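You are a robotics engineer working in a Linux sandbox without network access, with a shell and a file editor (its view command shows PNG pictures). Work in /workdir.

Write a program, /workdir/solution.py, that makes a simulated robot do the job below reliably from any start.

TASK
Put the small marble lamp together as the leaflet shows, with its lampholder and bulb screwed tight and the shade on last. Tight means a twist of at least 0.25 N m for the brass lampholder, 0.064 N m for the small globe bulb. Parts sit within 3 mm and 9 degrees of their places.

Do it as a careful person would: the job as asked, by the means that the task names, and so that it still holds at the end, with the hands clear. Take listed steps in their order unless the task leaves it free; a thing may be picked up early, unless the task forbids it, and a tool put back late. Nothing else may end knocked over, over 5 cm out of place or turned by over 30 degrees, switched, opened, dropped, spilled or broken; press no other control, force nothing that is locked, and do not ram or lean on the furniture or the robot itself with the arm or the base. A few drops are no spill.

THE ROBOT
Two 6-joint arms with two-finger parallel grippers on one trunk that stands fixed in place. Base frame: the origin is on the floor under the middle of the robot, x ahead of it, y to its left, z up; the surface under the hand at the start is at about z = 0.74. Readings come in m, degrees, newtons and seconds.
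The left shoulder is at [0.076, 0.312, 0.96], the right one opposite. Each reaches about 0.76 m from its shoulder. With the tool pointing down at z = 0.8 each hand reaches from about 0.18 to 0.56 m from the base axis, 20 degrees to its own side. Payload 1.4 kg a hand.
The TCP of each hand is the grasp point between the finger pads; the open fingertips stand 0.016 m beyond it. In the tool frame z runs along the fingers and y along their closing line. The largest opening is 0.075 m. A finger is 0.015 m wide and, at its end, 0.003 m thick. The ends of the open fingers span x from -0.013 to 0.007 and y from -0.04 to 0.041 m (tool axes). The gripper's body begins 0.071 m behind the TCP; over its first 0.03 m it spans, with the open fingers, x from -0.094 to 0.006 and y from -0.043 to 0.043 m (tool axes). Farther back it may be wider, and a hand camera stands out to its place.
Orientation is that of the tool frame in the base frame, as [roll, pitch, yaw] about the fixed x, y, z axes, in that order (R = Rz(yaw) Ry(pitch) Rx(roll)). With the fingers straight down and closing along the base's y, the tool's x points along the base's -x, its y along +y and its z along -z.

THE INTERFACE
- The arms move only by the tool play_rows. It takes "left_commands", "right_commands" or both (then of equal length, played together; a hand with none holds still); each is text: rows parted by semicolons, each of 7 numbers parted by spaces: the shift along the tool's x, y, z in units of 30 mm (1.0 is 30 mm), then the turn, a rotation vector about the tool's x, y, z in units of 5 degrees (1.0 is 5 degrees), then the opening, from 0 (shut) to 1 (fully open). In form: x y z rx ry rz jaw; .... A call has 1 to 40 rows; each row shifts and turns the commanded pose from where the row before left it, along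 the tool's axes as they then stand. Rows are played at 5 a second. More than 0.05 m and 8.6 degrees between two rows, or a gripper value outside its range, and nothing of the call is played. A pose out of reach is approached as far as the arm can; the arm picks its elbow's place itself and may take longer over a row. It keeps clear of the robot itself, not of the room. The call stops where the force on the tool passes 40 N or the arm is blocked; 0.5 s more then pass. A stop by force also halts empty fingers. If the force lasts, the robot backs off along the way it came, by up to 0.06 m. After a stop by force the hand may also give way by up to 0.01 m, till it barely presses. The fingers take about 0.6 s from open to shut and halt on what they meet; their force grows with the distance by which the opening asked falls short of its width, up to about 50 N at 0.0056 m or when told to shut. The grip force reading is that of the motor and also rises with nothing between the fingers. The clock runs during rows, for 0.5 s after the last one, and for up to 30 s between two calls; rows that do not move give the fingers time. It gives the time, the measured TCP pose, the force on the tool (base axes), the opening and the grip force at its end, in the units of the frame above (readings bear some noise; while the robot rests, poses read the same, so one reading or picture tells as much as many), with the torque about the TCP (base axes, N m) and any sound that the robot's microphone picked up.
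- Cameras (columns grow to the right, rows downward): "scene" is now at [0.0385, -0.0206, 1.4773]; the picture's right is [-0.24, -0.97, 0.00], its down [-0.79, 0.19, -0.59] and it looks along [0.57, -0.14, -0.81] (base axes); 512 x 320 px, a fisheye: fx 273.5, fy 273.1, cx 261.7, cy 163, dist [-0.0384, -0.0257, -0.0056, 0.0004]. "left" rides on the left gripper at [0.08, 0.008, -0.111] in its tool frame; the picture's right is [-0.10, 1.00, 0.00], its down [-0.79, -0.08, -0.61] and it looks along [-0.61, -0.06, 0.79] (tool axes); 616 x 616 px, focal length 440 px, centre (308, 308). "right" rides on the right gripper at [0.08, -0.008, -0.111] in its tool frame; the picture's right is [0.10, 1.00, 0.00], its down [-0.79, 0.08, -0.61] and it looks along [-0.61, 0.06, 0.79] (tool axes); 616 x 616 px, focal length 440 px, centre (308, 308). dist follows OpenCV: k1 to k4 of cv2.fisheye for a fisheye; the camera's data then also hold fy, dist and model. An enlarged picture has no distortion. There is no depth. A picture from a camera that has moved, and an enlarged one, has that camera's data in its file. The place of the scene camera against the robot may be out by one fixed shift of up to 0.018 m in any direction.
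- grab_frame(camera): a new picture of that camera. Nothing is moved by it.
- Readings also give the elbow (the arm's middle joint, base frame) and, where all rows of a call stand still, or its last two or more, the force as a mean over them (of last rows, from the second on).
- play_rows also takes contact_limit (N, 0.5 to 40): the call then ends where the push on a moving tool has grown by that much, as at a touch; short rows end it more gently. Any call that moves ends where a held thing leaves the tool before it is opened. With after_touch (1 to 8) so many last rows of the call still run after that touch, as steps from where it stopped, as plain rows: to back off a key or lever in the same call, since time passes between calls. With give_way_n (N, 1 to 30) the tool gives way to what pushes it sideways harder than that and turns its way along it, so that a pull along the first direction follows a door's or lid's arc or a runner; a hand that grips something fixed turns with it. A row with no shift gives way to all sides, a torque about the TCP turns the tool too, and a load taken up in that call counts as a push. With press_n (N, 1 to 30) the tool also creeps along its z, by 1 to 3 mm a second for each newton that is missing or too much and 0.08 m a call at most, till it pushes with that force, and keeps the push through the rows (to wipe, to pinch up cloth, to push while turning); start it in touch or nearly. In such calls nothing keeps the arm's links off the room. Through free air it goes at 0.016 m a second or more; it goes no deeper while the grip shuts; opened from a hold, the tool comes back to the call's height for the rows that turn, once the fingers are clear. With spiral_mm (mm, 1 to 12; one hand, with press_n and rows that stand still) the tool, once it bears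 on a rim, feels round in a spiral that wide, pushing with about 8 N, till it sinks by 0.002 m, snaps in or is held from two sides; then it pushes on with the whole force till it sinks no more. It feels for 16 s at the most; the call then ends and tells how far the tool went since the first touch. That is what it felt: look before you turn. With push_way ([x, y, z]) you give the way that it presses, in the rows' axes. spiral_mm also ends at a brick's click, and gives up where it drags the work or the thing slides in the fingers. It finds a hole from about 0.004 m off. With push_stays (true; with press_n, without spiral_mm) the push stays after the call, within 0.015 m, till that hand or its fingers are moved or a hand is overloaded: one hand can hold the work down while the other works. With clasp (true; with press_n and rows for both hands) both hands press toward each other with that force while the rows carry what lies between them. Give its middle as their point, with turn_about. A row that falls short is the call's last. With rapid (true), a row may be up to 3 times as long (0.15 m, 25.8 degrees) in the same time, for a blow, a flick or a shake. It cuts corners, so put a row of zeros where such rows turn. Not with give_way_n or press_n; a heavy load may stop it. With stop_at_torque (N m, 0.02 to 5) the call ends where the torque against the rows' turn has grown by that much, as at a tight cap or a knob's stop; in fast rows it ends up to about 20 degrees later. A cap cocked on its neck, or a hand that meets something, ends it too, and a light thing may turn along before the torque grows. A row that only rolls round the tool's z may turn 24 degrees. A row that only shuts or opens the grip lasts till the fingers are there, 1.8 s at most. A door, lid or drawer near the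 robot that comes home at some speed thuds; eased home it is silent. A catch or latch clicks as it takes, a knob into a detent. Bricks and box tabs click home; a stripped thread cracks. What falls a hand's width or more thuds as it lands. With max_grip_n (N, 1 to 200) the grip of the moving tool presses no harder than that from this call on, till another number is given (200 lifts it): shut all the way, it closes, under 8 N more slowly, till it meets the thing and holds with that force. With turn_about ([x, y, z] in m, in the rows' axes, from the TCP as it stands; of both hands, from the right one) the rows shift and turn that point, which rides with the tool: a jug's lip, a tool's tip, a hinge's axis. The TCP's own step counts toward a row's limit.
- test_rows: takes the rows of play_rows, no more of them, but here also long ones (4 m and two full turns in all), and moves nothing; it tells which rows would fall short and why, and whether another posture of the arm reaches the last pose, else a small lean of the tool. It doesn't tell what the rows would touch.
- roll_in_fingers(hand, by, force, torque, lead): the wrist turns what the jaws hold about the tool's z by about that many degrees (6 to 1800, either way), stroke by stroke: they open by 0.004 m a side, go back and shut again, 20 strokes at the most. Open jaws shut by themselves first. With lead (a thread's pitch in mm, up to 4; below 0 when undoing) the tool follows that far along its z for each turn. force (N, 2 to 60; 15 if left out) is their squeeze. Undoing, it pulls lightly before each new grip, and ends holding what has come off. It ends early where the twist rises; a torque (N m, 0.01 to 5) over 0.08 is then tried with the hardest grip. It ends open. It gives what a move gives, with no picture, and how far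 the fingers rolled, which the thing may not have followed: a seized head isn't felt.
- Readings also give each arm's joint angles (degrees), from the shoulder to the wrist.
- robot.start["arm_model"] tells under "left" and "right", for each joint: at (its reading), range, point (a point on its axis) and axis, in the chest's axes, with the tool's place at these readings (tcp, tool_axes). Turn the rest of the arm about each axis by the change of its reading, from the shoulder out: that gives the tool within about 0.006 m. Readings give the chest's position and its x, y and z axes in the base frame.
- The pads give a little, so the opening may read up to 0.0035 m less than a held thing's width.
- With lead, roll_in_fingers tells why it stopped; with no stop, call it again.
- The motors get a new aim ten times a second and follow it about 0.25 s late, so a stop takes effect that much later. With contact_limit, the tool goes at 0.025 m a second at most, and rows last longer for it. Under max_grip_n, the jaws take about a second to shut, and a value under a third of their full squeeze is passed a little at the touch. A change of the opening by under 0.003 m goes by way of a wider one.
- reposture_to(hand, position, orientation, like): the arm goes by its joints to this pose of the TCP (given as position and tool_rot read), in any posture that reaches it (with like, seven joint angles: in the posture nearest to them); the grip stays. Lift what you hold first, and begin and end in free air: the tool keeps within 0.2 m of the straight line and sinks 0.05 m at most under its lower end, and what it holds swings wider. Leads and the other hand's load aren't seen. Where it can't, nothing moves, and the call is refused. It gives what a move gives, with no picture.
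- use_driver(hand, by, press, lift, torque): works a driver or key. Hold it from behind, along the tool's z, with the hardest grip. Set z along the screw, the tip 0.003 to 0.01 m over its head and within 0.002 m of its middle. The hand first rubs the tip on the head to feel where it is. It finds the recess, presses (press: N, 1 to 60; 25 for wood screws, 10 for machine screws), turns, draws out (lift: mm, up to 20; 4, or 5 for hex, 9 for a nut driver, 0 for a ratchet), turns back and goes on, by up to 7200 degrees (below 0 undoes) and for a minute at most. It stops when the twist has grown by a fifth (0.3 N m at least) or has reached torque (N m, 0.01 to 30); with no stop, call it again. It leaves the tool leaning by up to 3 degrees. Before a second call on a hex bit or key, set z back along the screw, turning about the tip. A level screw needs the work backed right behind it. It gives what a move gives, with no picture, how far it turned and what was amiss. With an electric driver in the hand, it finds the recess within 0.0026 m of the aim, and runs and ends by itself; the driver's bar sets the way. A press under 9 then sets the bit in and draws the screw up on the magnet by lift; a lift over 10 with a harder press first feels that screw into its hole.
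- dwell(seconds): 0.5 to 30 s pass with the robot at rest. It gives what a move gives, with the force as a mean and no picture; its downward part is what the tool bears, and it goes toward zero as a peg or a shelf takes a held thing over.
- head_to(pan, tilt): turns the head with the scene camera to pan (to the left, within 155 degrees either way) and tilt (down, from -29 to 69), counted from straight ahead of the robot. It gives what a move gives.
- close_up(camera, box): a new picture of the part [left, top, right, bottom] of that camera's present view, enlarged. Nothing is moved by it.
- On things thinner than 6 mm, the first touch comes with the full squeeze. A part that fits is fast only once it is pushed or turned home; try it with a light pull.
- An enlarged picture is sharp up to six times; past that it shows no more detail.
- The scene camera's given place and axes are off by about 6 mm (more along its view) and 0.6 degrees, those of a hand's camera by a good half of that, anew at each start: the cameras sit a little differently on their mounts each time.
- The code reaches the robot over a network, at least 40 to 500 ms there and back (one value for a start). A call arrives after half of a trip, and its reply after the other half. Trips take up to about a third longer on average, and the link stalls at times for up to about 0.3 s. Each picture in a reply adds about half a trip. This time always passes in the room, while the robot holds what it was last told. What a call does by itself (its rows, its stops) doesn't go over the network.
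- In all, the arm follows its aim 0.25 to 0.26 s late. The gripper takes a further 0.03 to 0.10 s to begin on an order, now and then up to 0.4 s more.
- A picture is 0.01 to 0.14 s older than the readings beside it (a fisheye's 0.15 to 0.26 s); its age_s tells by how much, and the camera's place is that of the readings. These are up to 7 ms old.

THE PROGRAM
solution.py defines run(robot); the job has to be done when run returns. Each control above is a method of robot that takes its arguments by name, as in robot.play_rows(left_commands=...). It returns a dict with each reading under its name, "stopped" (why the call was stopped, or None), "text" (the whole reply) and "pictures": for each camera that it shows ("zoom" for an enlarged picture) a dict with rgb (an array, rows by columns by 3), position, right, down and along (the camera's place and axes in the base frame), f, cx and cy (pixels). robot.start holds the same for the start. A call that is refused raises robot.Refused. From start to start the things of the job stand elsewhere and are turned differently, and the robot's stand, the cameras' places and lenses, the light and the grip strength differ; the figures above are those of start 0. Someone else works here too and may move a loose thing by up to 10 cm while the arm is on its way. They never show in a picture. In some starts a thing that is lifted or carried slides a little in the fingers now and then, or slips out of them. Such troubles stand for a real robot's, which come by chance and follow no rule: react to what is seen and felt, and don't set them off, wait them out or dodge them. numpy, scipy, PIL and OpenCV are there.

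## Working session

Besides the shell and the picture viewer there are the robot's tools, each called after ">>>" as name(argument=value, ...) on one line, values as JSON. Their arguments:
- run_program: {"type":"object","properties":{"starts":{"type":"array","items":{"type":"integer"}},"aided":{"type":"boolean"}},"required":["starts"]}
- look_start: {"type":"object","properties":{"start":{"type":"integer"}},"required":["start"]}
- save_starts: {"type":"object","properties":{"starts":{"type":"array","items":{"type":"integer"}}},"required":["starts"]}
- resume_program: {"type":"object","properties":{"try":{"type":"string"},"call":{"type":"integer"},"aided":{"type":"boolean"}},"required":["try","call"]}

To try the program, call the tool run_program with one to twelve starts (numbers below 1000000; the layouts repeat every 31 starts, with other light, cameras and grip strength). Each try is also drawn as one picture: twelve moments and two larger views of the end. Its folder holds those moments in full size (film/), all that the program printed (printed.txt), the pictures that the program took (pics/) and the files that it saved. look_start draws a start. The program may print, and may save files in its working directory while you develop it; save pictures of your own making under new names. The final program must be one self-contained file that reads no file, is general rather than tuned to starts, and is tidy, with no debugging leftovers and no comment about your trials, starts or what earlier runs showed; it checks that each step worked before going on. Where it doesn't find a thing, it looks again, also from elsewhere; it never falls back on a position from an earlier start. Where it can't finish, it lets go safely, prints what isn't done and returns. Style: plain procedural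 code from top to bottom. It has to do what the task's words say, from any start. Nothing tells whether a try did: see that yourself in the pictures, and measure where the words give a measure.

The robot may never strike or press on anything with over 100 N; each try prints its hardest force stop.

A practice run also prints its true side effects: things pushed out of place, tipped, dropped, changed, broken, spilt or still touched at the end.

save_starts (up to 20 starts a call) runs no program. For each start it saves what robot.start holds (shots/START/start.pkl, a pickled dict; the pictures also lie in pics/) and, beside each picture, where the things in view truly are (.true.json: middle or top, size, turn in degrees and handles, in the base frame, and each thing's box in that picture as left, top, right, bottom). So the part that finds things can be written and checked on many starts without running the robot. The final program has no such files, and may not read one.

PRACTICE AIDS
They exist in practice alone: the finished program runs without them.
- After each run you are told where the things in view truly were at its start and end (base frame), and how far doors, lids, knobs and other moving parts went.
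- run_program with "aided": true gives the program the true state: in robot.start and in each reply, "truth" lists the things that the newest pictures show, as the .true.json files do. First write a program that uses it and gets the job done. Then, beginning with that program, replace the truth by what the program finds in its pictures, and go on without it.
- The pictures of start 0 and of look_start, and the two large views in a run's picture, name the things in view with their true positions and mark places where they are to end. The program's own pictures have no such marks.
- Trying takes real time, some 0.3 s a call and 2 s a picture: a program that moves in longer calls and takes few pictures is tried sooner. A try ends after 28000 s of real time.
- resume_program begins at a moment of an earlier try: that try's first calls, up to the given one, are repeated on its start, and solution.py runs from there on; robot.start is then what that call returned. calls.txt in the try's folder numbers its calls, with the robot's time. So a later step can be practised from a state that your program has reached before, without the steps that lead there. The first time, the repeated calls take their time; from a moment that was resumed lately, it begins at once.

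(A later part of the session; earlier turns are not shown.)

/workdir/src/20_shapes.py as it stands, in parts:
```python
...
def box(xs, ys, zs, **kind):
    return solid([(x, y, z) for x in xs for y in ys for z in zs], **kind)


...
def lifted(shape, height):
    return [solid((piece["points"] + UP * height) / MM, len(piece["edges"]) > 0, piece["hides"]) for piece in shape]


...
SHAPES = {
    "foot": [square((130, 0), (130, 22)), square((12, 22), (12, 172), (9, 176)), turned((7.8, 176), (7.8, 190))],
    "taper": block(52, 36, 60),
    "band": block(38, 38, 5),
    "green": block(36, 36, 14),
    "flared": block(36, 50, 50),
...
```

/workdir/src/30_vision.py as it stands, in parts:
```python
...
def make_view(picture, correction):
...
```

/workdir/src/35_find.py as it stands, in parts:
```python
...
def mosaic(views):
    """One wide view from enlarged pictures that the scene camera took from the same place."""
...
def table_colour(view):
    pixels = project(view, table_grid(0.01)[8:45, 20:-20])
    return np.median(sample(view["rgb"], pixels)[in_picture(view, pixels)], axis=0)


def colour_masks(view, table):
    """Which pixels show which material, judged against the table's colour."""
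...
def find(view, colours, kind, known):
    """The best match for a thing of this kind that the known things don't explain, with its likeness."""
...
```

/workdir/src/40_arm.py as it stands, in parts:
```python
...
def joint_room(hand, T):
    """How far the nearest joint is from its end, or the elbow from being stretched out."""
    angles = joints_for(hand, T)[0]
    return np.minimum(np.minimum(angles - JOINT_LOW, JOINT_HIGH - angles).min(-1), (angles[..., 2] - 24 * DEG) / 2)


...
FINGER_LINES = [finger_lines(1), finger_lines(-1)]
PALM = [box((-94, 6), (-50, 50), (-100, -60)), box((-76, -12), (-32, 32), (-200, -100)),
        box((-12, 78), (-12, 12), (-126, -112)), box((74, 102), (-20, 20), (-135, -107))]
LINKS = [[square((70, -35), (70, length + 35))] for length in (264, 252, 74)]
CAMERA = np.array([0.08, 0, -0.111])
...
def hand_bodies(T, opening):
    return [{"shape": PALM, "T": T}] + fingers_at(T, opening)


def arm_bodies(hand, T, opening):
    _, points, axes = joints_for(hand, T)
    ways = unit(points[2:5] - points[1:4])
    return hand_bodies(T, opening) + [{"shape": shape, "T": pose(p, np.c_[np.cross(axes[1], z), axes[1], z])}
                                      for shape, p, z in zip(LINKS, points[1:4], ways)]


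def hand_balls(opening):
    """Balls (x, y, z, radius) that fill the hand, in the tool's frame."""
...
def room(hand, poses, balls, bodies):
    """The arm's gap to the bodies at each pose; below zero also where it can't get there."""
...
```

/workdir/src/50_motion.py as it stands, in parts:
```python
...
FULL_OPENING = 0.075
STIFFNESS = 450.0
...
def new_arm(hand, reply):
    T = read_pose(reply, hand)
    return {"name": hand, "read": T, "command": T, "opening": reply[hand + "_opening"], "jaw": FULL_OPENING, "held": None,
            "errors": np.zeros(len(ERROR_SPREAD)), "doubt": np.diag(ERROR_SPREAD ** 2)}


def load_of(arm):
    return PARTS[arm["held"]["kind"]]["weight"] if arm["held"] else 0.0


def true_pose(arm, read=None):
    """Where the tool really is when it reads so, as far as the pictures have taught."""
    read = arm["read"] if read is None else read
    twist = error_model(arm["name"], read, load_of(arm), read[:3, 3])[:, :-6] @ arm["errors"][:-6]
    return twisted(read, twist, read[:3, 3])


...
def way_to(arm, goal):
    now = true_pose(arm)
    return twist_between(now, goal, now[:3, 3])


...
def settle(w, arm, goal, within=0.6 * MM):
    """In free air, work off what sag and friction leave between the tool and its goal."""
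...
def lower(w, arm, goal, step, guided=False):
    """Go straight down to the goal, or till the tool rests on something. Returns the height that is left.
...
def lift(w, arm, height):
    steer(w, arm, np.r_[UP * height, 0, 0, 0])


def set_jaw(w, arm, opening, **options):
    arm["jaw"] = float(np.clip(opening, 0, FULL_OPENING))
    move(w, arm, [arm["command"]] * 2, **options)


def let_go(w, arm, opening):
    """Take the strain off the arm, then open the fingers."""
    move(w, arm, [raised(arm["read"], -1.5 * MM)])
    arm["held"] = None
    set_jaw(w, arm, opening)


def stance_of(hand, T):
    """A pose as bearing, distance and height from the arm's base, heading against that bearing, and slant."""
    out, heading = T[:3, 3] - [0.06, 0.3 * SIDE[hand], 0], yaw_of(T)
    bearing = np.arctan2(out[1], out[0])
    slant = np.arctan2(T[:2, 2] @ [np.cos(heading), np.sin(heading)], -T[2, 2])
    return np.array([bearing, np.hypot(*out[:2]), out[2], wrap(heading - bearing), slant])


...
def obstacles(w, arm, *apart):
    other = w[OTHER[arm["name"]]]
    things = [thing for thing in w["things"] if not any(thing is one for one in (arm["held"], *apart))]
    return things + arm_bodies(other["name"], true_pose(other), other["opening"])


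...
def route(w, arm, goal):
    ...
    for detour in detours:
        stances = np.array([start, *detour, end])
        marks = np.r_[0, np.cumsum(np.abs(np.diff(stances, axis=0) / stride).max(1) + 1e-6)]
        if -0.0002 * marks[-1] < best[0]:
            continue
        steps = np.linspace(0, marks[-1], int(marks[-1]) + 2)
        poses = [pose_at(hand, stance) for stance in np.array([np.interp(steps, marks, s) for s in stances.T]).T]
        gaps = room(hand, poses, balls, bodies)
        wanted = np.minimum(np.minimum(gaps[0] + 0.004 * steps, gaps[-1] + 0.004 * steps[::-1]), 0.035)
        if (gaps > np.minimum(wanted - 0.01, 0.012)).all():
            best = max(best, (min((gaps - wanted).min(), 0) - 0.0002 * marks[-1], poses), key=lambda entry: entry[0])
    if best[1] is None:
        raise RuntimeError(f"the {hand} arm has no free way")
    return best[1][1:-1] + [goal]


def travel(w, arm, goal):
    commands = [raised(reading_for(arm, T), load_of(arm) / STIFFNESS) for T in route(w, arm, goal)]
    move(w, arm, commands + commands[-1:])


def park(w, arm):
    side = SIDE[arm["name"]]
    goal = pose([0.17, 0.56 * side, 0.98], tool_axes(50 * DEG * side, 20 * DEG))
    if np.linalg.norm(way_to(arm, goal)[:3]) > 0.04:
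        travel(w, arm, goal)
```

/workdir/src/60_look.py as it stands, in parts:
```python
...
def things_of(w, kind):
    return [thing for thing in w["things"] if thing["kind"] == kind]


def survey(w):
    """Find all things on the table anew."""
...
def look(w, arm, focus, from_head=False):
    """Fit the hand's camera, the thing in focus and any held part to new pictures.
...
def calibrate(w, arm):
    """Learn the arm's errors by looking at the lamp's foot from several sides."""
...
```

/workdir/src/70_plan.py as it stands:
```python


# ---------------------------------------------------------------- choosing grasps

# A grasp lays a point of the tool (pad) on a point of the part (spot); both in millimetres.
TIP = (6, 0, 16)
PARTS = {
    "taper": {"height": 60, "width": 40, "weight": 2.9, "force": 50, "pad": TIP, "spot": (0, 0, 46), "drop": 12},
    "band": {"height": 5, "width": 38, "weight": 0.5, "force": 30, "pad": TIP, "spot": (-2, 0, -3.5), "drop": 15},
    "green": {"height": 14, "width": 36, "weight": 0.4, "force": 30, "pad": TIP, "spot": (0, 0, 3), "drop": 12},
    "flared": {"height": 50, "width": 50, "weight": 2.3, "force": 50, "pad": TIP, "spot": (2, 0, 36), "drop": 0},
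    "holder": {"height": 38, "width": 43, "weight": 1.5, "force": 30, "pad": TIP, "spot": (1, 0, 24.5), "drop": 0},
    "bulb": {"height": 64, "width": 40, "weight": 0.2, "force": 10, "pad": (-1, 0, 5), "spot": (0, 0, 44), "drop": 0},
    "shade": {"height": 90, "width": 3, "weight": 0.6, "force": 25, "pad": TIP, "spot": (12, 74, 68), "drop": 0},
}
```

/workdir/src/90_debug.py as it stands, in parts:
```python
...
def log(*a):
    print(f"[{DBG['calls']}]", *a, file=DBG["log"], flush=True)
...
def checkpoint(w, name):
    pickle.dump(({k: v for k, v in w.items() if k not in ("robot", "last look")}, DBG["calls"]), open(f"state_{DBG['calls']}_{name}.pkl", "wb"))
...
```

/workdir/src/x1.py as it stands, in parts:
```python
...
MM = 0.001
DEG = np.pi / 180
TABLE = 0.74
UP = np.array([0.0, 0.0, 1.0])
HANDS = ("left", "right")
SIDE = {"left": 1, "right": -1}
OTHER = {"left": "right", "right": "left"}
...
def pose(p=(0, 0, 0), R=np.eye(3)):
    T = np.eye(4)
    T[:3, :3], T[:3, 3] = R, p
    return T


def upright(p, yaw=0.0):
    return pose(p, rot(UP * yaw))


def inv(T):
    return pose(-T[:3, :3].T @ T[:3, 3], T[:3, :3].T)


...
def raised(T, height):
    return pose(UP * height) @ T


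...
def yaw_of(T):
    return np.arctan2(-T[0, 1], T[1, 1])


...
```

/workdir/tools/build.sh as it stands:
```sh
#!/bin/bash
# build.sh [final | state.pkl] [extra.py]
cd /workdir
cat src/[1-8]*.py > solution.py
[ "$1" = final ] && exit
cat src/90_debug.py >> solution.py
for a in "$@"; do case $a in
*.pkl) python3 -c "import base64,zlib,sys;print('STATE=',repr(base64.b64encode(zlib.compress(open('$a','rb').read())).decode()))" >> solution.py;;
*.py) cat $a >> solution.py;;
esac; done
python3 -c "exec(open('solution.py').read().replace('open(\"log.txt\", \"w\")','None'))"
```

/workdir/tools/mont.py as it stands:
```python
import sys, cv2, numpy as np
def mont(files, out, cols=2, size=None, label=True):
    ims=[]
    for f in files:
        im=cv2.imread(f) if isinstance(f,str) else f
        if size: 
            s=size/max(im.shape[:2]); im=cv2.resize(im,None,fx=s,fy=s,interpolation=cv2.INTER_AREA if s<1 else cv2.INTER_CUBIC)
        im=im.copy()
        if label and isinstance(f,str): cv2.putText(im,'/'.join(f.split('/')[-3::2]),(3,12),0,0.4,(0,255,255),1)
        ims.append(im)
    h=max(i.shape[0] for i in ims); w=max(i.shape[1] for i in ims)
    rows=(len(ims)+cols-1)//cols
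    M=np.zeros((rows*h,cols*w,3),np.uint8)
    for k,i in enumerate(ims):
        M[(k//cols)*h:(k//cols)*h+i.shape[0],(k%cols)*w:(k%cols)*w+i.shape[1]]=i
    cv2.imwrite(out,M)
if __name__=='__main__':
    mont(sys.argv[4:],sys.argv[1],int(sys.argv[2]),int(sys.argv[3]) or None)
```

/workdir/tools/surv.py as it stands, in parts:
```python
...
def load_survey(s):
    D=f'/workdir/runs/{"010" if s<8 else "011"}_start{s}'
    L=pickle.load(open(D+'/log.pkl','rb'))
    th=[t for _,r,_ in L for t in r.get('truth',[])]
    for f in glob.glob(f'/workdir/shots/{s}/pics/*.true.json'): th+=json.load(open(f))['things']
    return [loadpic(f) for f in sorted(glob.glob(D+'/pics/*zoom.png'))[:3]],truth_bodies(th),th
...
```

```bash
cd /workdir && wc -l src/* && cut -c1-200 runs/012_start4/log.txt | head -30; ls runs/012_start4; python3 tools/mont.py v/a.png 2 616 runs/012_start4/o*fingers.jpg runs/012_start4/o*look.jpg
```

```text
   82 src/10_base.py
   73 src/20_shapes.py
  195 src/30_vision.py
  137 src/35_find.py
  135 src/40_arm.py
  212 src/50_motion.py
  190 src/60_look.py
   15 src/70_plan.py
   20 src/80_job.py
   92 src/90_debug.py
   53 src/x0.py
  169 src/x1.py
 1373 total
[2]      l t9 n36 true [170.5 559.5 980.3] yaw 49.9 lag [ 0.5 -0.5  0.3 -0.2  0.1 -0.1] F [1.3, 0.8, -0.6] T [0.0, 0.02, 0.03] o 75.0 g 0.0 
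[3]      r t16 n32 true [ 169.4 -560.1  979.5] yaw -49.8 lag [-0.6 -0.1 -0.5  0.2  0.3  0.2] F [0.8, 0.6, -0.1] T [-0.02, 0.03, -0.01] o 75.2 g 0.1 
[10] survey cpu 6.4 [  0.7   1.5 -12.2   0.2   0.3  -0. ]
[10]    leaflet [686.8  18.9 740. ] yaw 3.1 lean 0.0 0.87 
[10]    foot [355.2 -83.7 740. ] yaw 0.3 lean 0.0 0.52 
[10]    shade [ 437.  -285.8  740. ] yaw -0.4 lean 0.0 0.55  TRUE [0.434, -0.281, 0.785] yaw -32.0 tilt 0 z [0.74, 0.83] diff [ 3.  -4.8  0. ]
[10]    tray [439.2 193.4 740. ] yaw 0.4 lean 0.0 0.38 
[10]    band [439.  123.1 755. ] yaw 0.4 lean 0.0 0.00  TRUE [0.44, 0.125, 0.757] yaw -90.0 tilt 0 z [0.755, 0.76] diff [-1.  -1.9  0.5]
[10]    band [438.7 193.2 755. ] yaw 0.7 lean 0.0 0.00  TRUE [0.44, 0.195, 0.757] yaw -90.0 tilt 0 z [0.755, 0.76] diff [-1.3 -1.8  0.5]
[10]    band [438.1 263.3 755. ] yaw 0.7 lean 0.0 0.00  TRUE [0.44, 0.265, 0.757] yaw -90.0 tilt 0 z [0.755, 0.76] diff [-1.9 -1.7  0.5]
[10]    holder [ 262.9 -222.1  740. ] yaw -0.1 lean 0.0 0.80  TRUE [0.263, -0.217, 0.759] yaw 64.0 tilt 0 z [0.74, 0.778] diff [-0.1 -5.1  0. ]
[10]    ring [ 301.5 -445.9  740. ] yaw -0.1 lean 0.0 0.66 
[10]    taper [344.9  56.7 740. ] yaw -20.7 lean 0.0 0.87  TRUE [0.346, 0.06, 0.77] yaw 69.0 tilt 0 z [0.74, 0.8] diff [-1.1 -3.3  0. ]
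[10]    flared [ 281.4 -314.8  740. ] yaw 21.3 lean 0.0 0.65  TRUE [0.281, -0.31, 0.765] yaw -69.0 tilt 0 z [0.74, 0.79] diff [ 0.4 -4.8 -0. ]
[10]    bulb [ 533.4 -460.5  740. ] yaw -0.1 lean 0.0 0.52  TRUE [0.53, -0.455, 0.772] yaw -118.0 tilt 0 z [0.74, 0.804] diff [ 3.4 -5.5 -0. ]
[10]    green [301.2 167.2 740. ] yaw -28.5 lean 0.0 0.74  TRUE [0.303, 0.17, 0.747] yaw -29.0 tilt 0 z [0.74, 0.754] diff [-1.8 -2.8 -0. ]
[10]    green [325.6 241.8 740. ] yaw -39.9 lean 0.0 0.72  TRUE [0.328, 0.244, 0.747] yaw -40.0 tilt 0 z [0.74, 0.754] diff [-2.4 -2.2 -0. ]
[11]      l t32 n38 true [251.3  50.8 938.7] yaw -52.7 lag [-0.2 -0.3 -1.3 -0.  -0.1 -0.3] F [-0.4, -0.4, 0.4] T [0.0, 0.0, -0.01] o 50.0 g 0.1 
[12] fingers [0.74, 0.99] [-0.6 -1.6 -2.3 -0.1  0.   0.1]
[13] look left foot False cpu 0.2 [('foot', '0.00/0')] tool [0. 0. 0. 0. 0. 0.] focus [0. 0. 0. 0.]  TRUE [0.355, -0.08, 0.835] yaw -90.0 tilt 0 z [0.74, 0.931] diff [ 0.2 -3.7  0. ]
[14]      l t35 n11 true [358.9  46.4 900.9] yaw -92.2 lag [-1.8  0.2  0.9  0.4 -0.2  0.2] F [-1.5, 0.2, -0.7] T [0.0, 0.01, 0.04] o 20.0 g 0.0 
[15] fingers [0.65, 0.4] [-0.6 -1.6 -2.3 -0.1  0.   0.1]
[16] look left foot False cpu 0.2 [('foot', '0.00/0')] tool [-0. -0.  0.  0.  0.  0.] focus [0. 0. 0. 0.]  TRUE [0.355, -0.08, 0.835] yaw -90.0 tilt 0 z [0.74, 0.931] diff [ 0.2 -3.7  0. ]
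[17]      l t40 n19 true [240.7 -46.9 899.3] yaw -17.7 lag [ 0.   0.8 -0.7 -0.1 -0.2 -0.3] F [0.5, 0.4, -0.5] T [0.04, -0.01, -0.01] o 70.0 g 0.1 
[18] fingers [0.85, 0.99] [-0.6 -2.1 -2.2 -0.1 -0.  -0.1]
[19] look left foot False cpu 0.2 [('foot', '0.00/0')] tool [-0. -0.  0.  0.  0.  0.] focus [0. 0. 0. 0.]  TRUE [0.355, -0.08, 0.835] yaw -90.0 tilt 0 z [0.74, 0.931] diff [ 0.2 -3.7  0. ]
[20]      l t43 n10 true [281.7  11.5 878.3] yaw -52.3 lag [-0.3  0.1 -1.7  0.4 -0.2  0.1] F [0.4, -0.9, 0.4] T [0.04, 0.01, 0.03] o 40.0 g 0.0 
[21] fingers [0.71, 0.97] [-0.6 -2.  -2.2 -0.1 -0.  -0.1]
[22] look left foot False cpu 0.2 [('foot', '0.00/0')] tool [-0. -0.  0.  0.  0.  0.] focus [0. 0. 0. 0.]  TRUE [0.355, -0.08, 0.835] yaw -90.0 tilt 0 z [0.74, 0.931] diff [ 0.2 -3.7  0. ]
[22] Traceback (most recent call last):
calls.txt
film
film.png
log.txt
o0010_survey.jpg
o0012_fingers.jpg
o0013_look.jpg
o0015_fingers.jpg
o0016_look.jpg
o0018_fingers.jpg
o0019_look.jpg
o0021_fingers.jpg
o0022_look.jpg
pics
printed.txt
solution.py
```

View /workdir/v/a.png

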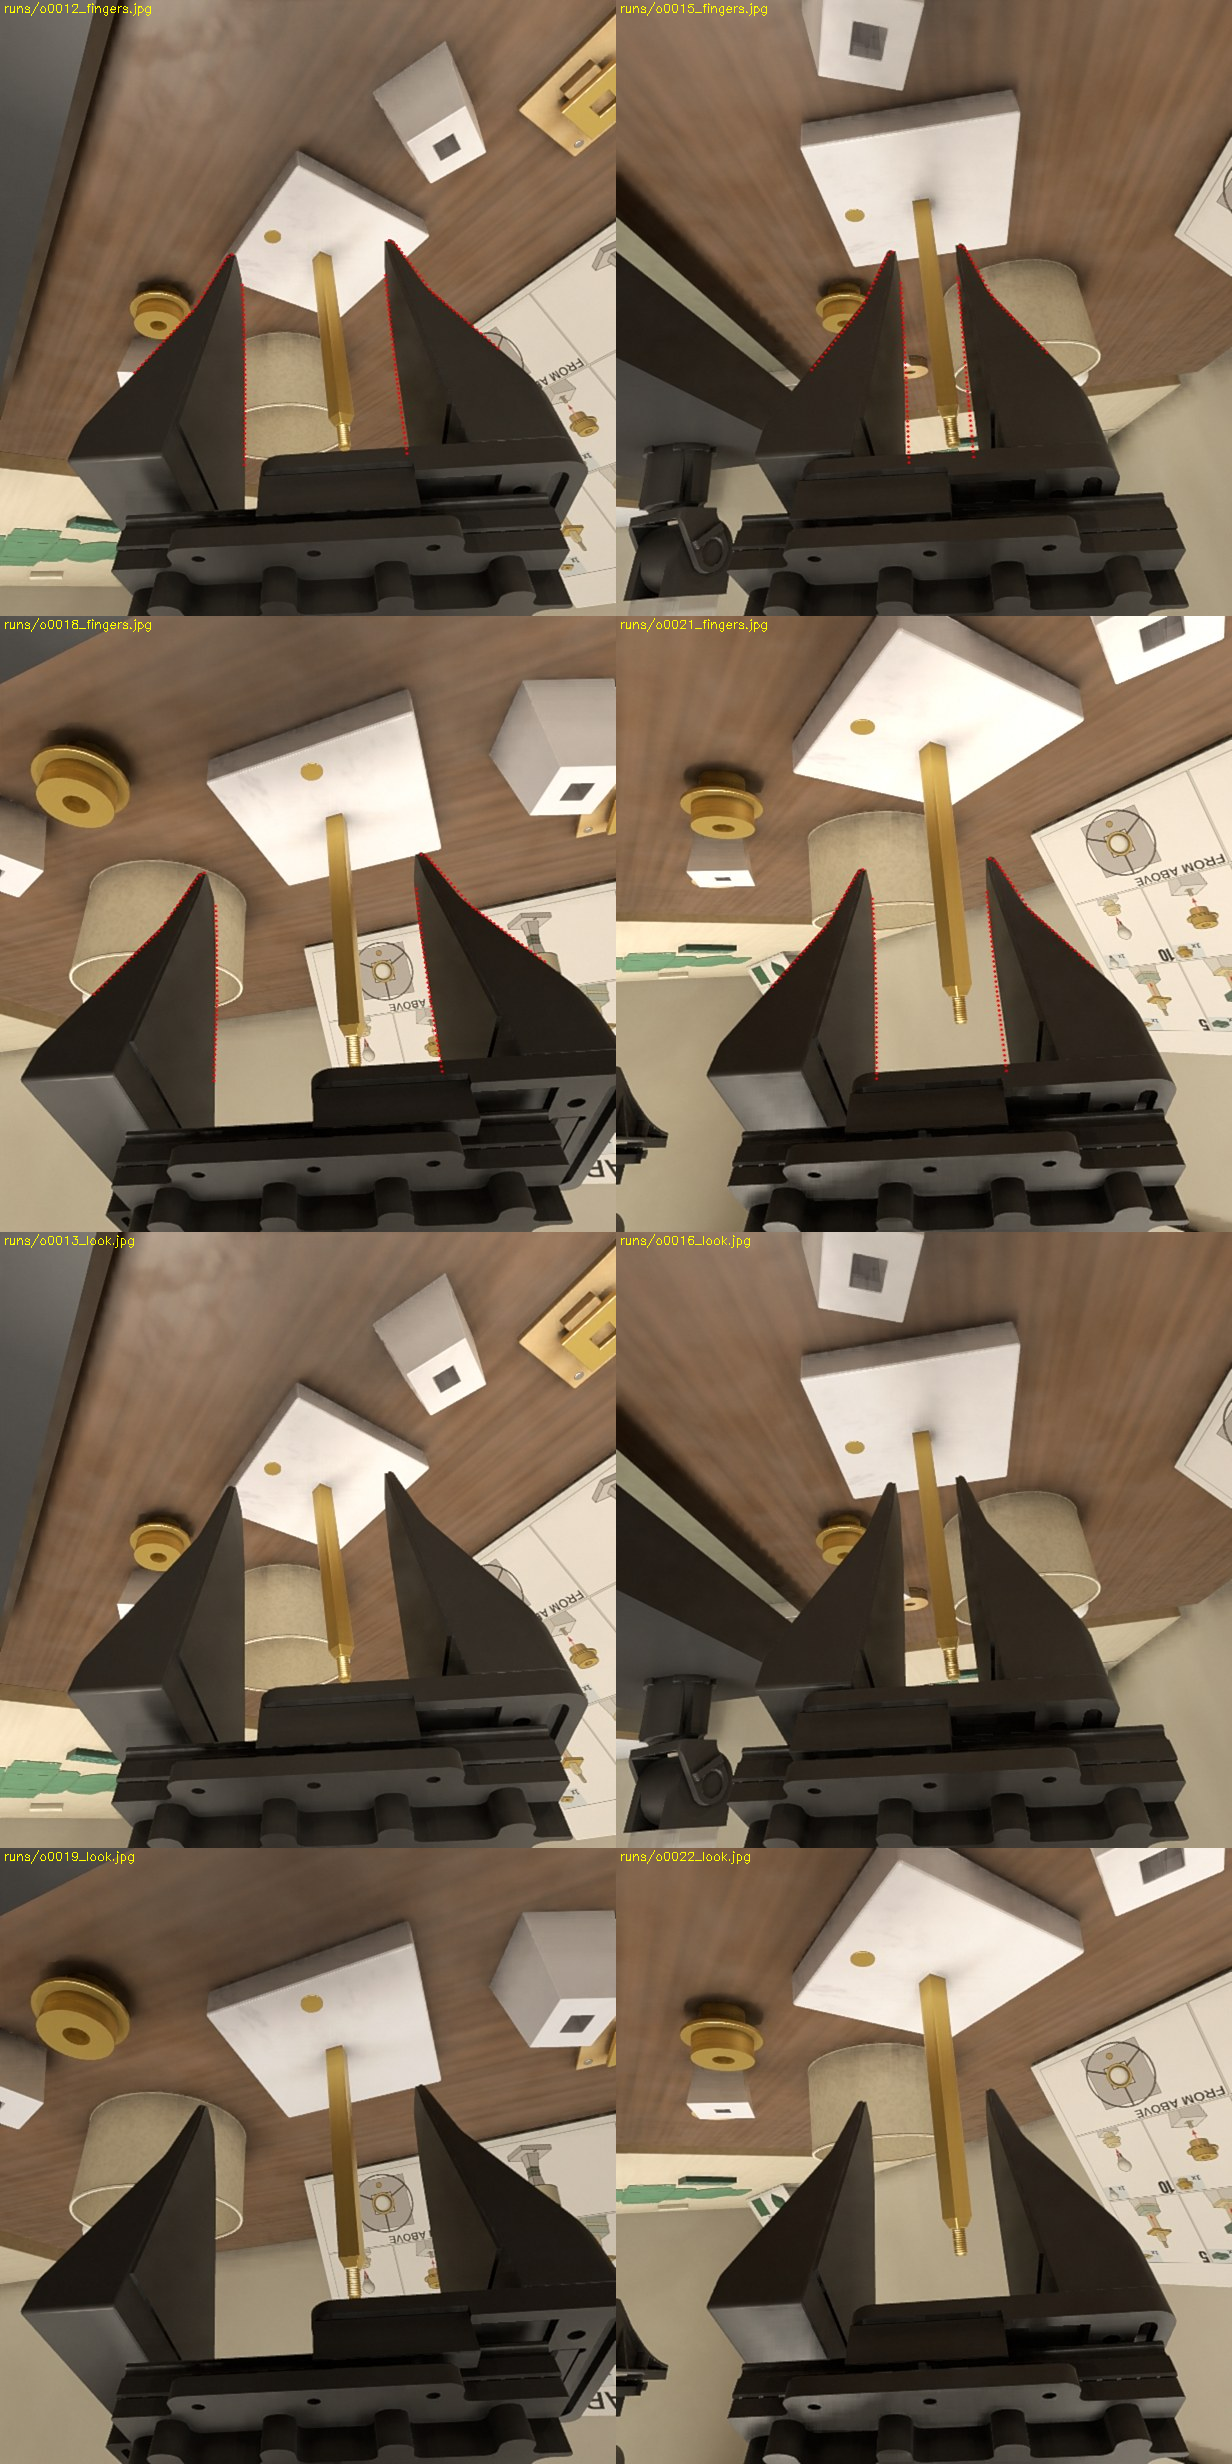

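```bash
cd /workdir && cat > tools/ed.py <<'E'
def sub(f,*pairs):
    f='/workdir/src/'+f;s=open(f).read()
    for a,b in zip(pairs[::2],pairs[1::2]):
        assert s.count(a)==1,(f,s.count(a),a)
        s=s.replace(a,b)
    open(f,'w').write(s)
def func(f,name,new):
    import re
    f='/workdir/src/'+f;s=open(f).read()
    m=re.search(r'^def '+name+r'\(.*?(?=^\S|\Z)',s,re.S|re.M) if 0 else re.search(r'^def '+name+r'\(.*\n(?:(?:[ \t].*)?\n)*',s,re.M)
    assert m,name
    s=s[:m.start()]+(new.strip('\n')+'\n\n\n' if new else '')+s[m.end():]
    open(f,'w').write(s.rstrip('\n')+'\n')
E
cd tools && python3 - <<'E'
from ed import *
sub('40_arm.py','''PALM = [box((-94, 6), (-50, 50), (-100, -60)), box((-76, -12), (-32, 32), (-200, -100)),
        box((-12, 78), (-12, 12), (-126, -112)), box((74, 102), (-20, 20), (-135, -107))]
''','''PALM = [box((-94, 6), (-50, 50), (-100, -56)), box((-76, -12), (-32, 32), (-200, -100))]
STICK = [box((-12, 78), (-12, 12), (-126, -112)), box((74, 102), (-20, 20), (-135, -107))]
''','''    return hand_bodies(T, opening) + [{"shape": shape, "T": pose(p, np.c_[np.cross(axes[1], z), axes[1], z])}
                                      for shape, p, z in zip(LINKS, points[1:4], ways)]
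''','''    links = [{"shape": shape, "T": pose(p, np.c_[np.cross(axes[1], z), axes[1], z])}
             for shape, p, z in zip(LINKS, points[1:4], ways)]
    return hand_bodies(T, opening) + [{"shape": STICK, "T": T}] + links
''')
sub('50_motion.py','''        wanted = np.minimum(np.minimum(gaps[0] + 0.004 * steps, gaps[-1] + 0.004 * steps[::-1]), 0.035)
        if (gaps > np.minimum(wanted - 0.01, 0.012)).all():
''','''        gaps[:2], gaps[-1] = gaps[:2].clip(0), max(gaps[-1], 0)
        wanted = np.minimum(np.minimum(gaps[0] + 0.004 * steps, gaps[-1] + 0.004 * steps[::-1]), 0.035)
        if (gaps >= np.minimum(wanted / 2, 0.012)).all():
''')
E
cd .. && cat >> src/70_plan.py <<'E'
ORDER = ["taper", "band", "green", "band", "green", "band", "flared", "holder", "bulb", "shade"]
SCREWED = ("holder", "bulb")
FOOT_TOP, ROD_TOP = 0.022, 0.191
SLANTS = np.arange(0, 76, 5) * DEG


def headings_for(kind):
    """Headings from which the part can be gripped, and how many of them make up a turn that leaves it the same."""
    step = 15 if kind in ("holder", "bulb", "shade") else 90
    return np.arange(0, 360, step) * DEG, 8 if kind == "shade" else 1


def grasps_for(kind):
    """Tool poses in the part's frame, by heading and by way of gripping."""
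    pad, spot = (np.array(PARTS[kind][key]) * MM for key in ("pad", "spot"))
    ways = [pose(spot * [1, side, 1] - R @ pad, R) for side in ((1, -1) if spot[1] else (1,))
            for R in (tool_axes(0, slant) for slant in SLANTS)]
    return np.array([upright([0, 0, 0], heading) for heading in headings_for(kind)[0]])[:, None] @ ways


def open_width(kind):
    return PARTS[kind]["width"] * MM + 0.022


def strain(w, arm, kind, tools, heights, bodies):
    """How awkward it is for the arm to go through these heights above each tool pose; infinite if it can't."""
    hand, balls = arm["name"], hand_balls(open_width(kind))
    poses = (np.array([pose(UP * height) for height in heights])[:, None, None] @ tools).reshape(-1, 4, 4)
    joints, bulky = joint_room(hand, poses), balls[:, 3] > 0.009
    cost, able = np.full(len(poses), np.inf), joints > 3 * DEG
    if able.any():
        gap, fingers = (room(hand, poses[able], some, bodies) for some in (balls[bulky], balls[~bulky]))
        cost[able] = np.where((gap > 4 * MM) & (fingers > 1 * MM),
                              3 * (1 - gap / 0.025).clip(0) ** 2 + 4 * (1 - joints[able] / (15 * DEG)).clip(0) ** 2, np.inf)
    return cost.reshape(len(heights), *tools.shape[:2]).max(0)


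def hover_height(kind):
    """How far above its grasp the hand stops to look."""
    return (PARTS[kind]["height"] - PARTS[kind]["spot"][2] + 30) * MM


def picking_cost(w, arm, part, T):
    kind = part["kind"]
    return strain(w, arm, kind, T @ grasps_for(kind), np.linspace(0, hover_height(kind), 3), obstacles(w, arm, part))


def seat_height(step):
    stack = FOOT_TOP + sum(PARTS[kind]["height"] for kind in ORDER[:min(step, 7)]) * MM
    return stack + {"bulb": 0.024, "shade": 0.022}.get(ORDER[step], 0)


def entry_height(step):
    """The height on the lamp at which the part's underside first meets it."""
    return {"bulb": seat_height(7) + 0.038, "shade": seat_height(8) + 0.064}.get(ORDER[step], ROD_TOP)


def drop_of(step, grasps):
    """How far above its seat the part must be let go, for the rod not to meet the palm."""
    tip = ((ROD_TOP - seat_height(step)) * UP - grasps[..., :3, 3]) * grasps[..., :3, 2]
    return ((tip.sum(-1) + 0.056) / grasps[..., 2, 2]).clip(0)


def placing_cost(w, arm, part, step):
    kind, grasps = part["kind"], grasps_for(part["kind"])
    tools = raised(w["lamp"]["T"], seat_height(step)) @ grasps
    heights = np.linspace(0, entry_height(step) - seat_height(step) + 0.025, 4)
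    cost = strain(w, arm, kind, tools, heights, obstacles(w, arm, part, w["lamp"]))
    drop, slant = drop_of(step, grasps) / MM, np.arccos(-tools[..., 2, 2].clip(-1, 1)) / DEG
    from_head = tools[..., 1, 1] ** 2
    return np.where(drop > PARTS[kind]["drop"], np.inf, cost + drop / 8 + ((slant - 40) / 35) ** 2 + 1.5 * from_head)


def best_pair(kind, picking, placing):
    """The cheapest grasp for picking and its like for placing: their cost and the two tool poses in the part's frame."""
    headings, period = headings_for(kind)
    turns = range(0, len(headings), period)
    costs = np.array([picking + np.roll(placing, -turn, axis=0) for turn in turns])
    k, heading, way = np.unravel_index(costs.argmin(), costs.shape)
    grasps = grasps_for(kind)
    return costs.min(), grasps[heading, way], grasps[(heading + turns[k]) % len(headings), way]


def plan(w, step):
    """Which part to take with which hand, how to grip it, and how the hand stands to it on the lamp."""
    kind, plans = ORDER[step], []
    for part in things_of(w, kind):
        for arm in (w[hand] for hand in HANDS):
            cost, pick, place = best_pair(kind, picking_cost(w, arm, part, part["T"]), placing_cost(w, arm, part, step))
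            plans.append({"cost": cost, "part": part, "arm": arm, "pick": pick, "place": place})
    return min(plans, key=lambda entry: entry["cost"])
E
cat > tools/t6.py <<'E'
from surv import *
import time
def world(s):
    P,W,th=load_survey(s)
    bands=[b for b in W if b['kind']=='band'];mid=np.mean([b['T'][:3,3] for b in bands],0)
    if not any(b['kind']=='foot' for b in W): W.append({'kind':'foot','shape':SHAPES['foot'],'T':upright([mid[0]-.085,mid[1]-.275,.74])})
    foot=[b for b in W if b['kind']=='foot'][0];foot['T']=upright(foot['T'][:3,3])
    W.append({'kind':'tray','shape':SHAPES['tray'],'T':upright([*mid[:2],.74])})
    f=f'/workdir/v/extra{s}.pkl'
    if not os.path.exists(f):
        v=mosaic([make_view(p,np.eye(4)) for p in P]);col=colour_masks(v,table_colour(v))
        pickle.dump([(k,find(v,col,k,[])['T']) for k in('leaflet','ring')],open(f,'wb'))
    W+=[{'kind':k,'shape':SHAPES[k],'T':T} for k,T in pickle.load(open(f,'rb'))]
    w={'things':W,'lamp':foot}
    for h in HANDS:
        T=pose([0.17,0.56*SIDE[h],0.98],tool_axes(50*DEG*SIDE[h],20*DEG))
        w[h]=new_arm(h,{h+'_position':T[:3,3],h+'_tool_rot':Rotation.from_matrix(T[:3,:3]).as_euler('xyz',degrees=True),h+'_opening':.075})
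    return w
if __name__=='__main__':
  for s in range(16):
    w=world(s);out=[];t=time.time()
    for step in range(10):
        p=plan(w,step);h=p['arm']['name'];a=p['part']['T']@p['pick'];b=w['lamp']['T']@p['place']
        out.append(f"{ORDER[step][:2]} {h[0]} {p['cost']:.1f} {yaw_of(b)/DEG:.0f}/{stance_of(h,b)[4]/DEG:.0f}")
        w['things']=[t for t in w['things'] if t is not p['part']]
    print(s,' |'.join(out),f'{time.time()-t:.1f}')
E
cd tools; python3 t6.py
```

```text
0 ta l 0.2 -90/55 |ba l 0.1 -90/50 |gr l 0.0 -90/45 |ba l 0.0 -90/40 |gr l 0.4 -90/40 |ba l 0.0 -90/40 |fl r 0.0 90/40 |ho r 0.1 90/40 |bu r 0.0 90/45 |sh r 0.1 90/50 1.0
1 ta l 0.2 -90/55 |ba l 0.1 -90/50 |gr l 0.0 -90/45 |ba l 0.0 -90/40 |gr l 0.0 -90/40 |ba l 0.0 -90/40 |fl r 0.0 90/40 |ho r 0.0 90/40 |bu r 0.0 90/40 |sh r 0.0 90/45 1.1
2 ta l 0.2 -90/55 |ba l 0.1 -90/50 |gr l 0.0 -90/45 |ba l 0.0 -90/40 |gr l 0.0 -90/40 |ba l 0.0 -90/40 |fl l 0.0 -90/40 |ho r 0.0 90/40 |bu r 0.0 90/40 |sh r 0.0 90/40 1.2
3 ta l 0.2 -90/55 |ba l 0.1 -90/50 |gr l 0.0 -90/45 |ba l 0.0 -90/40 |gr r 0.0 90/40 |ba l 0.0 -90/40 |fl l 0.0 -90/40 |ho r 0.0 90/40 |bu r 0.0 90/40 |sh r 0.1 90/50 1.1
4 ta l 0.2 -90/55 |ba l 0.1 -90/50 |gr l 0.0 -90/45 |ba r 0.0 90/40 |gr r 0.0 90/40 |ba l 0.0 -90/40 |fl r 0.1 90/40 |ho r 0.0 90/40 |bu r 0.0 90/40 |sh r 0.0 90/45 1.3
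5 ta l 0.5 -90/55 |ba l 0.1 -90/50 |gr l 0.0 -90/45 |ba l 0.0 -90/40 |gr l 0.0 -90/40 |ba l 0.0 -90/40 |fl r 0.0 90/40 |ho r 0.0 90/40 |bu r 0.0 90/40 |sh r 0.1 90/50 1.2
6 ta l 0.2 -90/55 |ba l 0.1 -90/50 |gr l 0.0 -90/45 |ba r 0.0 90/40 |gr l 0.3 -90/40 |ba l 0.0 -90/45 |fl l 0.1 -90/50 |ho r 0.0 90/40 |bu r 0.0 90/40 |sh r 0.1 75/40 1.1
7 ta l 1.7 -90/50 |ba l 0.1 -90/50 |gr l 0.0 -90/45 |ba l 0.0 -90/40 |gr l 0.3 -90/45 |ba l 0.0 -90/40 |fl l 0.0 -90/40 |ho l 0.0 -90/40 |bu l 0.0 -90/45 |sh r 0.1 90/50 1.1
8 ta l 0.2 -90/55 |ba l 0.1 -90/50 |gr l 0.0 -90/45 |ba l 0.0 -90/40 |gr r 0.0 90/40 |ba l 0.0 -90/40 |fl r 0.0 90/40 |ho r 0.0 90/40 |bu r 0.0 90/45 |sh r 0.1 90/50 1.1
9 ta r 0.2 90/55 |ba l 0.1 -90/50 |gr l 0.0 -90/45 |ba l 0.0 -90/40 |gr l 0.0 -90/40 |ba l 0.0 -90/40 |fl r 0.0 90/40 |ho r 0.0 90/40 |bu r 0.0 90/45 |sh r 0.1 90/50 1.1
10 ta l inf -0/0 |ba l 0.1 -90/50 |gr l 0.0 -90/45 |ba l 0.0 -90/40 |gr l 0.0 -90/40 |ba l 0.0 -90/40 |fl r 0.0 90/40 |ho r 0.0 90/40 |bu r 0.0 90/40 |sh r 0.0 90/45 1.2
11 ta r 0.3 90/55 |ba l 0.1 -90/50 |gr l 0.0 -90/45 |ba l 0.0 -90/40 |gr l 0.0 -90/35 |ba l 0.0 -90/40 |fl r 0.0 90/40 |ho r 0.0 90/40 |bu r 0.0 90/40 |sh r 0.1 90/50 1.2
12 ta r 0.2 90/55 |ba l 0.1 -90/50 |gr l 0.0 -90/45 |ba l 0.0 -90/40 |gr l 0.0 -90/40 |ba l 0.0 -90/40 |fl r 0.1 90/35 |ho r 0.0 90/40 |bu r 0.0 90/40 |sh r 0.1 90/50 1.1
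13 ta l 0.2 -90/55 |ba l 0.1 -90/50 |gr l 0.0 -90/45 |ba l 0.0 -90/40 |gr l 0.0 -90/40 |ba l 0.0 -90/40 |fl r 0.0 90/40 |ho r 0.0 90/40 |bu r 0.6 90/50 |sh r 0.1 90/50 1.0
14 ta l 0.2 -90/55 |ba l 0.1 -90/50 |gr l 0.0 -90/45 |ba r 0.0 90/40 |gr l 0.0 -90/40 |ba l 0.0 -90/40 |fl r 0.0 90/40 |ho l 0.8 -90/50 |bu r 0.0 90/40 |sh r 0.1 75/40 1.3
15 ta l 0.2 -90/55 |ba l 0.1 -90/50 |gr l 0.0 -90/45 |ba l 0.0 -90/40 |gr l 0.0 -90/40 |ba l 0.0 -90/40 |fl r 0.1 90/50 |ho l 0.6 -90/45 |bu r 0.0 90/40 |sh r 0.0 90/40 1.2
```

```bash
cd /workdir && cat > src/80_job.py <<'E'


# ---------------------------------------------------------------- handling the parts

def check_hold(arm, kind):
    if abs(arm["opening"] / MM + 1.5 - PARTS[kind]["width"]) > 5:
        raise RuntimeError(f"the {kind} isn't between the fingers")


def pick(w, arm, part, grasp):
    kind = part["kind"]
    park(w, w[OTHER[arm["name"]]])
    arm["jaw"] = min(open_width(kind), FULL_OPENING)
    travel(w, arm, raised(part["T"] @ grasp, hover_height(kind)))
    if not look(w, arm, part):
        raise RuntimeError(f"the {kind} isn't where it was")
    settle(w, arm, raised(part["T"] @ grasp, hover_height(kind) - 0.015), 2 * MM)
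    lower(w, arm, raised(part["T"] @ grasp, 3 * MM), 0.012)
    if not look(w, arm, part):
        raise RuntimeError(f"the {kind} isn't where it was")
    settle(w, arm, part["T"] @ grasp, 0.8 * MM)
    set_jaw(w, arm, 0, max_grip_n=PARTS[kind]["force"])
    check_hold(arm, kind)
    grip = inv(true_pose(arm)) @ part["T"]
    arm["held"], arm["grip"] = part, grip
    lift(w, arm, 0.035 + load_of(arm) / STIFFNESS)
    check_hold(arm, kind)


def tool_for(w, arm, yaw, height):
    """Where the tool must be for the held part to stand on the lamp's axis."""
    return w["lamp"]["T"] @ upright(UP * height, yaw) @ inv(arm["grip"])


def line_up(w, arm, yaw, height):
    """Hold the part over the lamp, looking and correcting till the pictures agree."""
    for _ in range(5):
        if not look(w, arm, w["lamp"], from_head=True):
            raise RuntimeError("the lamp or the held part isn't where it was")
        way = way_to(arm, tool_for(w, arm, yaw, height))
        if np.linalg.norm(way[:3]) < 1.5 * MM and np.linalg.norm(way[3:]) < 1.2 * DEG:
            return
        settle(w, arm, tool_for(w, arm, yaw, height))


def slide_on(w, arm, step, yaw):
    """Lower the held part over the rod onto the stack."""
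    entry, seat = entry_height(step), seat_height(step)
    line_up(w, arm, yaw, entry + 0.008)
    lower(w, arm, tool_for(w, arm, yaw, entry - 0.008), 0.004)
    lower(w, arm, tool_for(w, arm, yaw, entry - 0.03), 0.005, guided=True)
    end = seat + drop_of(step, inv(arm["grip"]))
    lower(w, arm, tool_for(w, arm, yaw, end + 0.008), 0.012, guided=True)
    return lower(w, arm, tool_for(w, arm, yaw, end - 0.001), 0.004, guided=True)


def fit_part(w, step):
    kind = ORDER[step]
    choice = plan(w, step)
    arm, part = choice["arm"], choice["part"]
    pick(w, arm, part, choice["pick"])
    yaw = yaw_of(choice["place"] @ inv(choice["pick"]))
    travel(w, arm, tool_for(w, arm, yaw, entry_height(step) + 0.022))
    left = slide_on(w, arm, step, yaw)
    log("left", left)
    look(w, arm, w["lamp"])
    let_go(w, arm, open_width(kind))
    part["T"] = w["lamp"]["T"] @ upright(UP * seat_height(step), yaw)
    look(w, arm, part)
    w["things"] = [thing for thing in w["things"] if thing is not part]
    w["lamp"]["shape"] = w["lamp"]["shape"] + lifted(part["shape"], seat_height(step))
    lift(w, arm, entry_height(step) + TABLE + 0.035 - true_pose(arm)[2, 3])


def begin(robot):
    w = {"robot": robot, "things": [], "scene": np.eye(4)}
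    for hand in HANDS:
        w[hand] = new_arm(hand, robot.start)
    robot.head_to(pan=0, tilt=60)
    for hand in HANDS:
        park(w, w[hand])
    w["lens"] = robot.grab_frame(camera="scene")["pictures"]["scene"]
    w["head"] = make_view(w["lens"], np.eye(4))["T"]
    survey(w)
    for hand in HANDS[::-1]:
        park(w, w[OTHER[hand]])
        calibrate(w, w[hand])
    w["done"] = 0
    return w


def run(robot):
    w = begin(robot)
    while w["done"] < 7:
        checkpoint(w, w["done"])
        fit_part(w, w["done"])
        w["done"] += 1
    checkpoint(w, w["done"])
E
tools/build.sh
```

```text
(no output)
```

>>> run_program(starts=[4], aided=true)

```text
start 4: the program ran to its end; ended at 134 s after 102 calls; force stops 0; side effects: none; picture: runs/013_start4/film.png
truly, at the start (base frame, m): tall marble taper middle [0.346, 0.06, 0.77], turned 69.0 degrees; brass band middle [0.44, 0.265, 0.757], turned -90.0 degrees; brass band middle [0.44, 0.195, 0.757], turned -90.0 degrees; brass band middle [0.44, 0.125, 0.757], turned -90.0 degrees; green marble block middle [0.328, 0.244, 0.747], turned -40.0 degrees; green marble block middle [0.303, 0.17, 0.747], turned -29.0 degrees; flared marble block middle [0.281, -0.31, 0.765], turned -69.0 degrees; small linen lampshade middle [0.434, -0.281, 0.785], turned -32.0 degrees; brass lampholder middle [0.263, -0.217, 0.759], turned 64.0 degrees; small globe bulb middle [0.53, -0.455, 0.772], turned -118.0 degrees; marble lamp foot middle [0.355, -0.08, 0.835], turned -90.0 degrees; leaflet middle [0.67, 0.019, 0.873], turned -87.0 degrees
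truly, at the end (base frame, m): tall marble taper middle [0.355, -0.08, 0.794], turned -1.0 degrees; brass band middle [0.44, 0.265, 0.757], turned -90.0 degrees; brass band middle [0.44, 0.195, 0.757], turned -90.0 degrees; brass band middle [0.44, 0.125, 0.757], turned -90.0 degrees; green marble block middle [0.328, 0.244, 0.747], turned -40.0 degrees; green marble block middle [0.303, 0.17, 0.747], turned -29.0 degrees; flared marble block middle [0.281, -0.31, 0.765], turned -69.0 degrees; small linen lampshade middle [0.434, -0.281, 0.785], turned -32.0 degrees; brass lampholder middle [0.263, -0.217, 0.759], turned 64.0 degrees; small globe bulb middle [0.53, -0.455, 0.772], turned -118.0 degrees; leaflet middle [0.67, 0.019, 0.873], turned -87.0 degrees; marble lamp foot middle [0.355, -0.08, 0.835], turned -90.0 degrees
Traceback (most recent call last):
  File "solution.py", line 1319, in _
    try: f(Spy(robot))
         ~^^^^^^^^^^^^
  File "solution.py", line 1228, in run
    fit_part(w, w["done"])
    ~~~~~~~~^^^^^^^^^^^^^^
  File "solution.py", line 1193, in fit_part
    pick(w, arm, part, choice["pick"])
    ~~~~^^^^^^^^^^^^^^^^^^^^^^^^^^^^^^
  File "solution.py", line 1155, in pick
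    check_hold(arm, kind)
    ~~~~~~~~~~^^^^^^^^^^^
  File "solution.py", line 1139, in check_hold
    raise RuntimeError(f"the {kind} isn't between the fingers")
RuntimeError: the band isn't between the fingers
```

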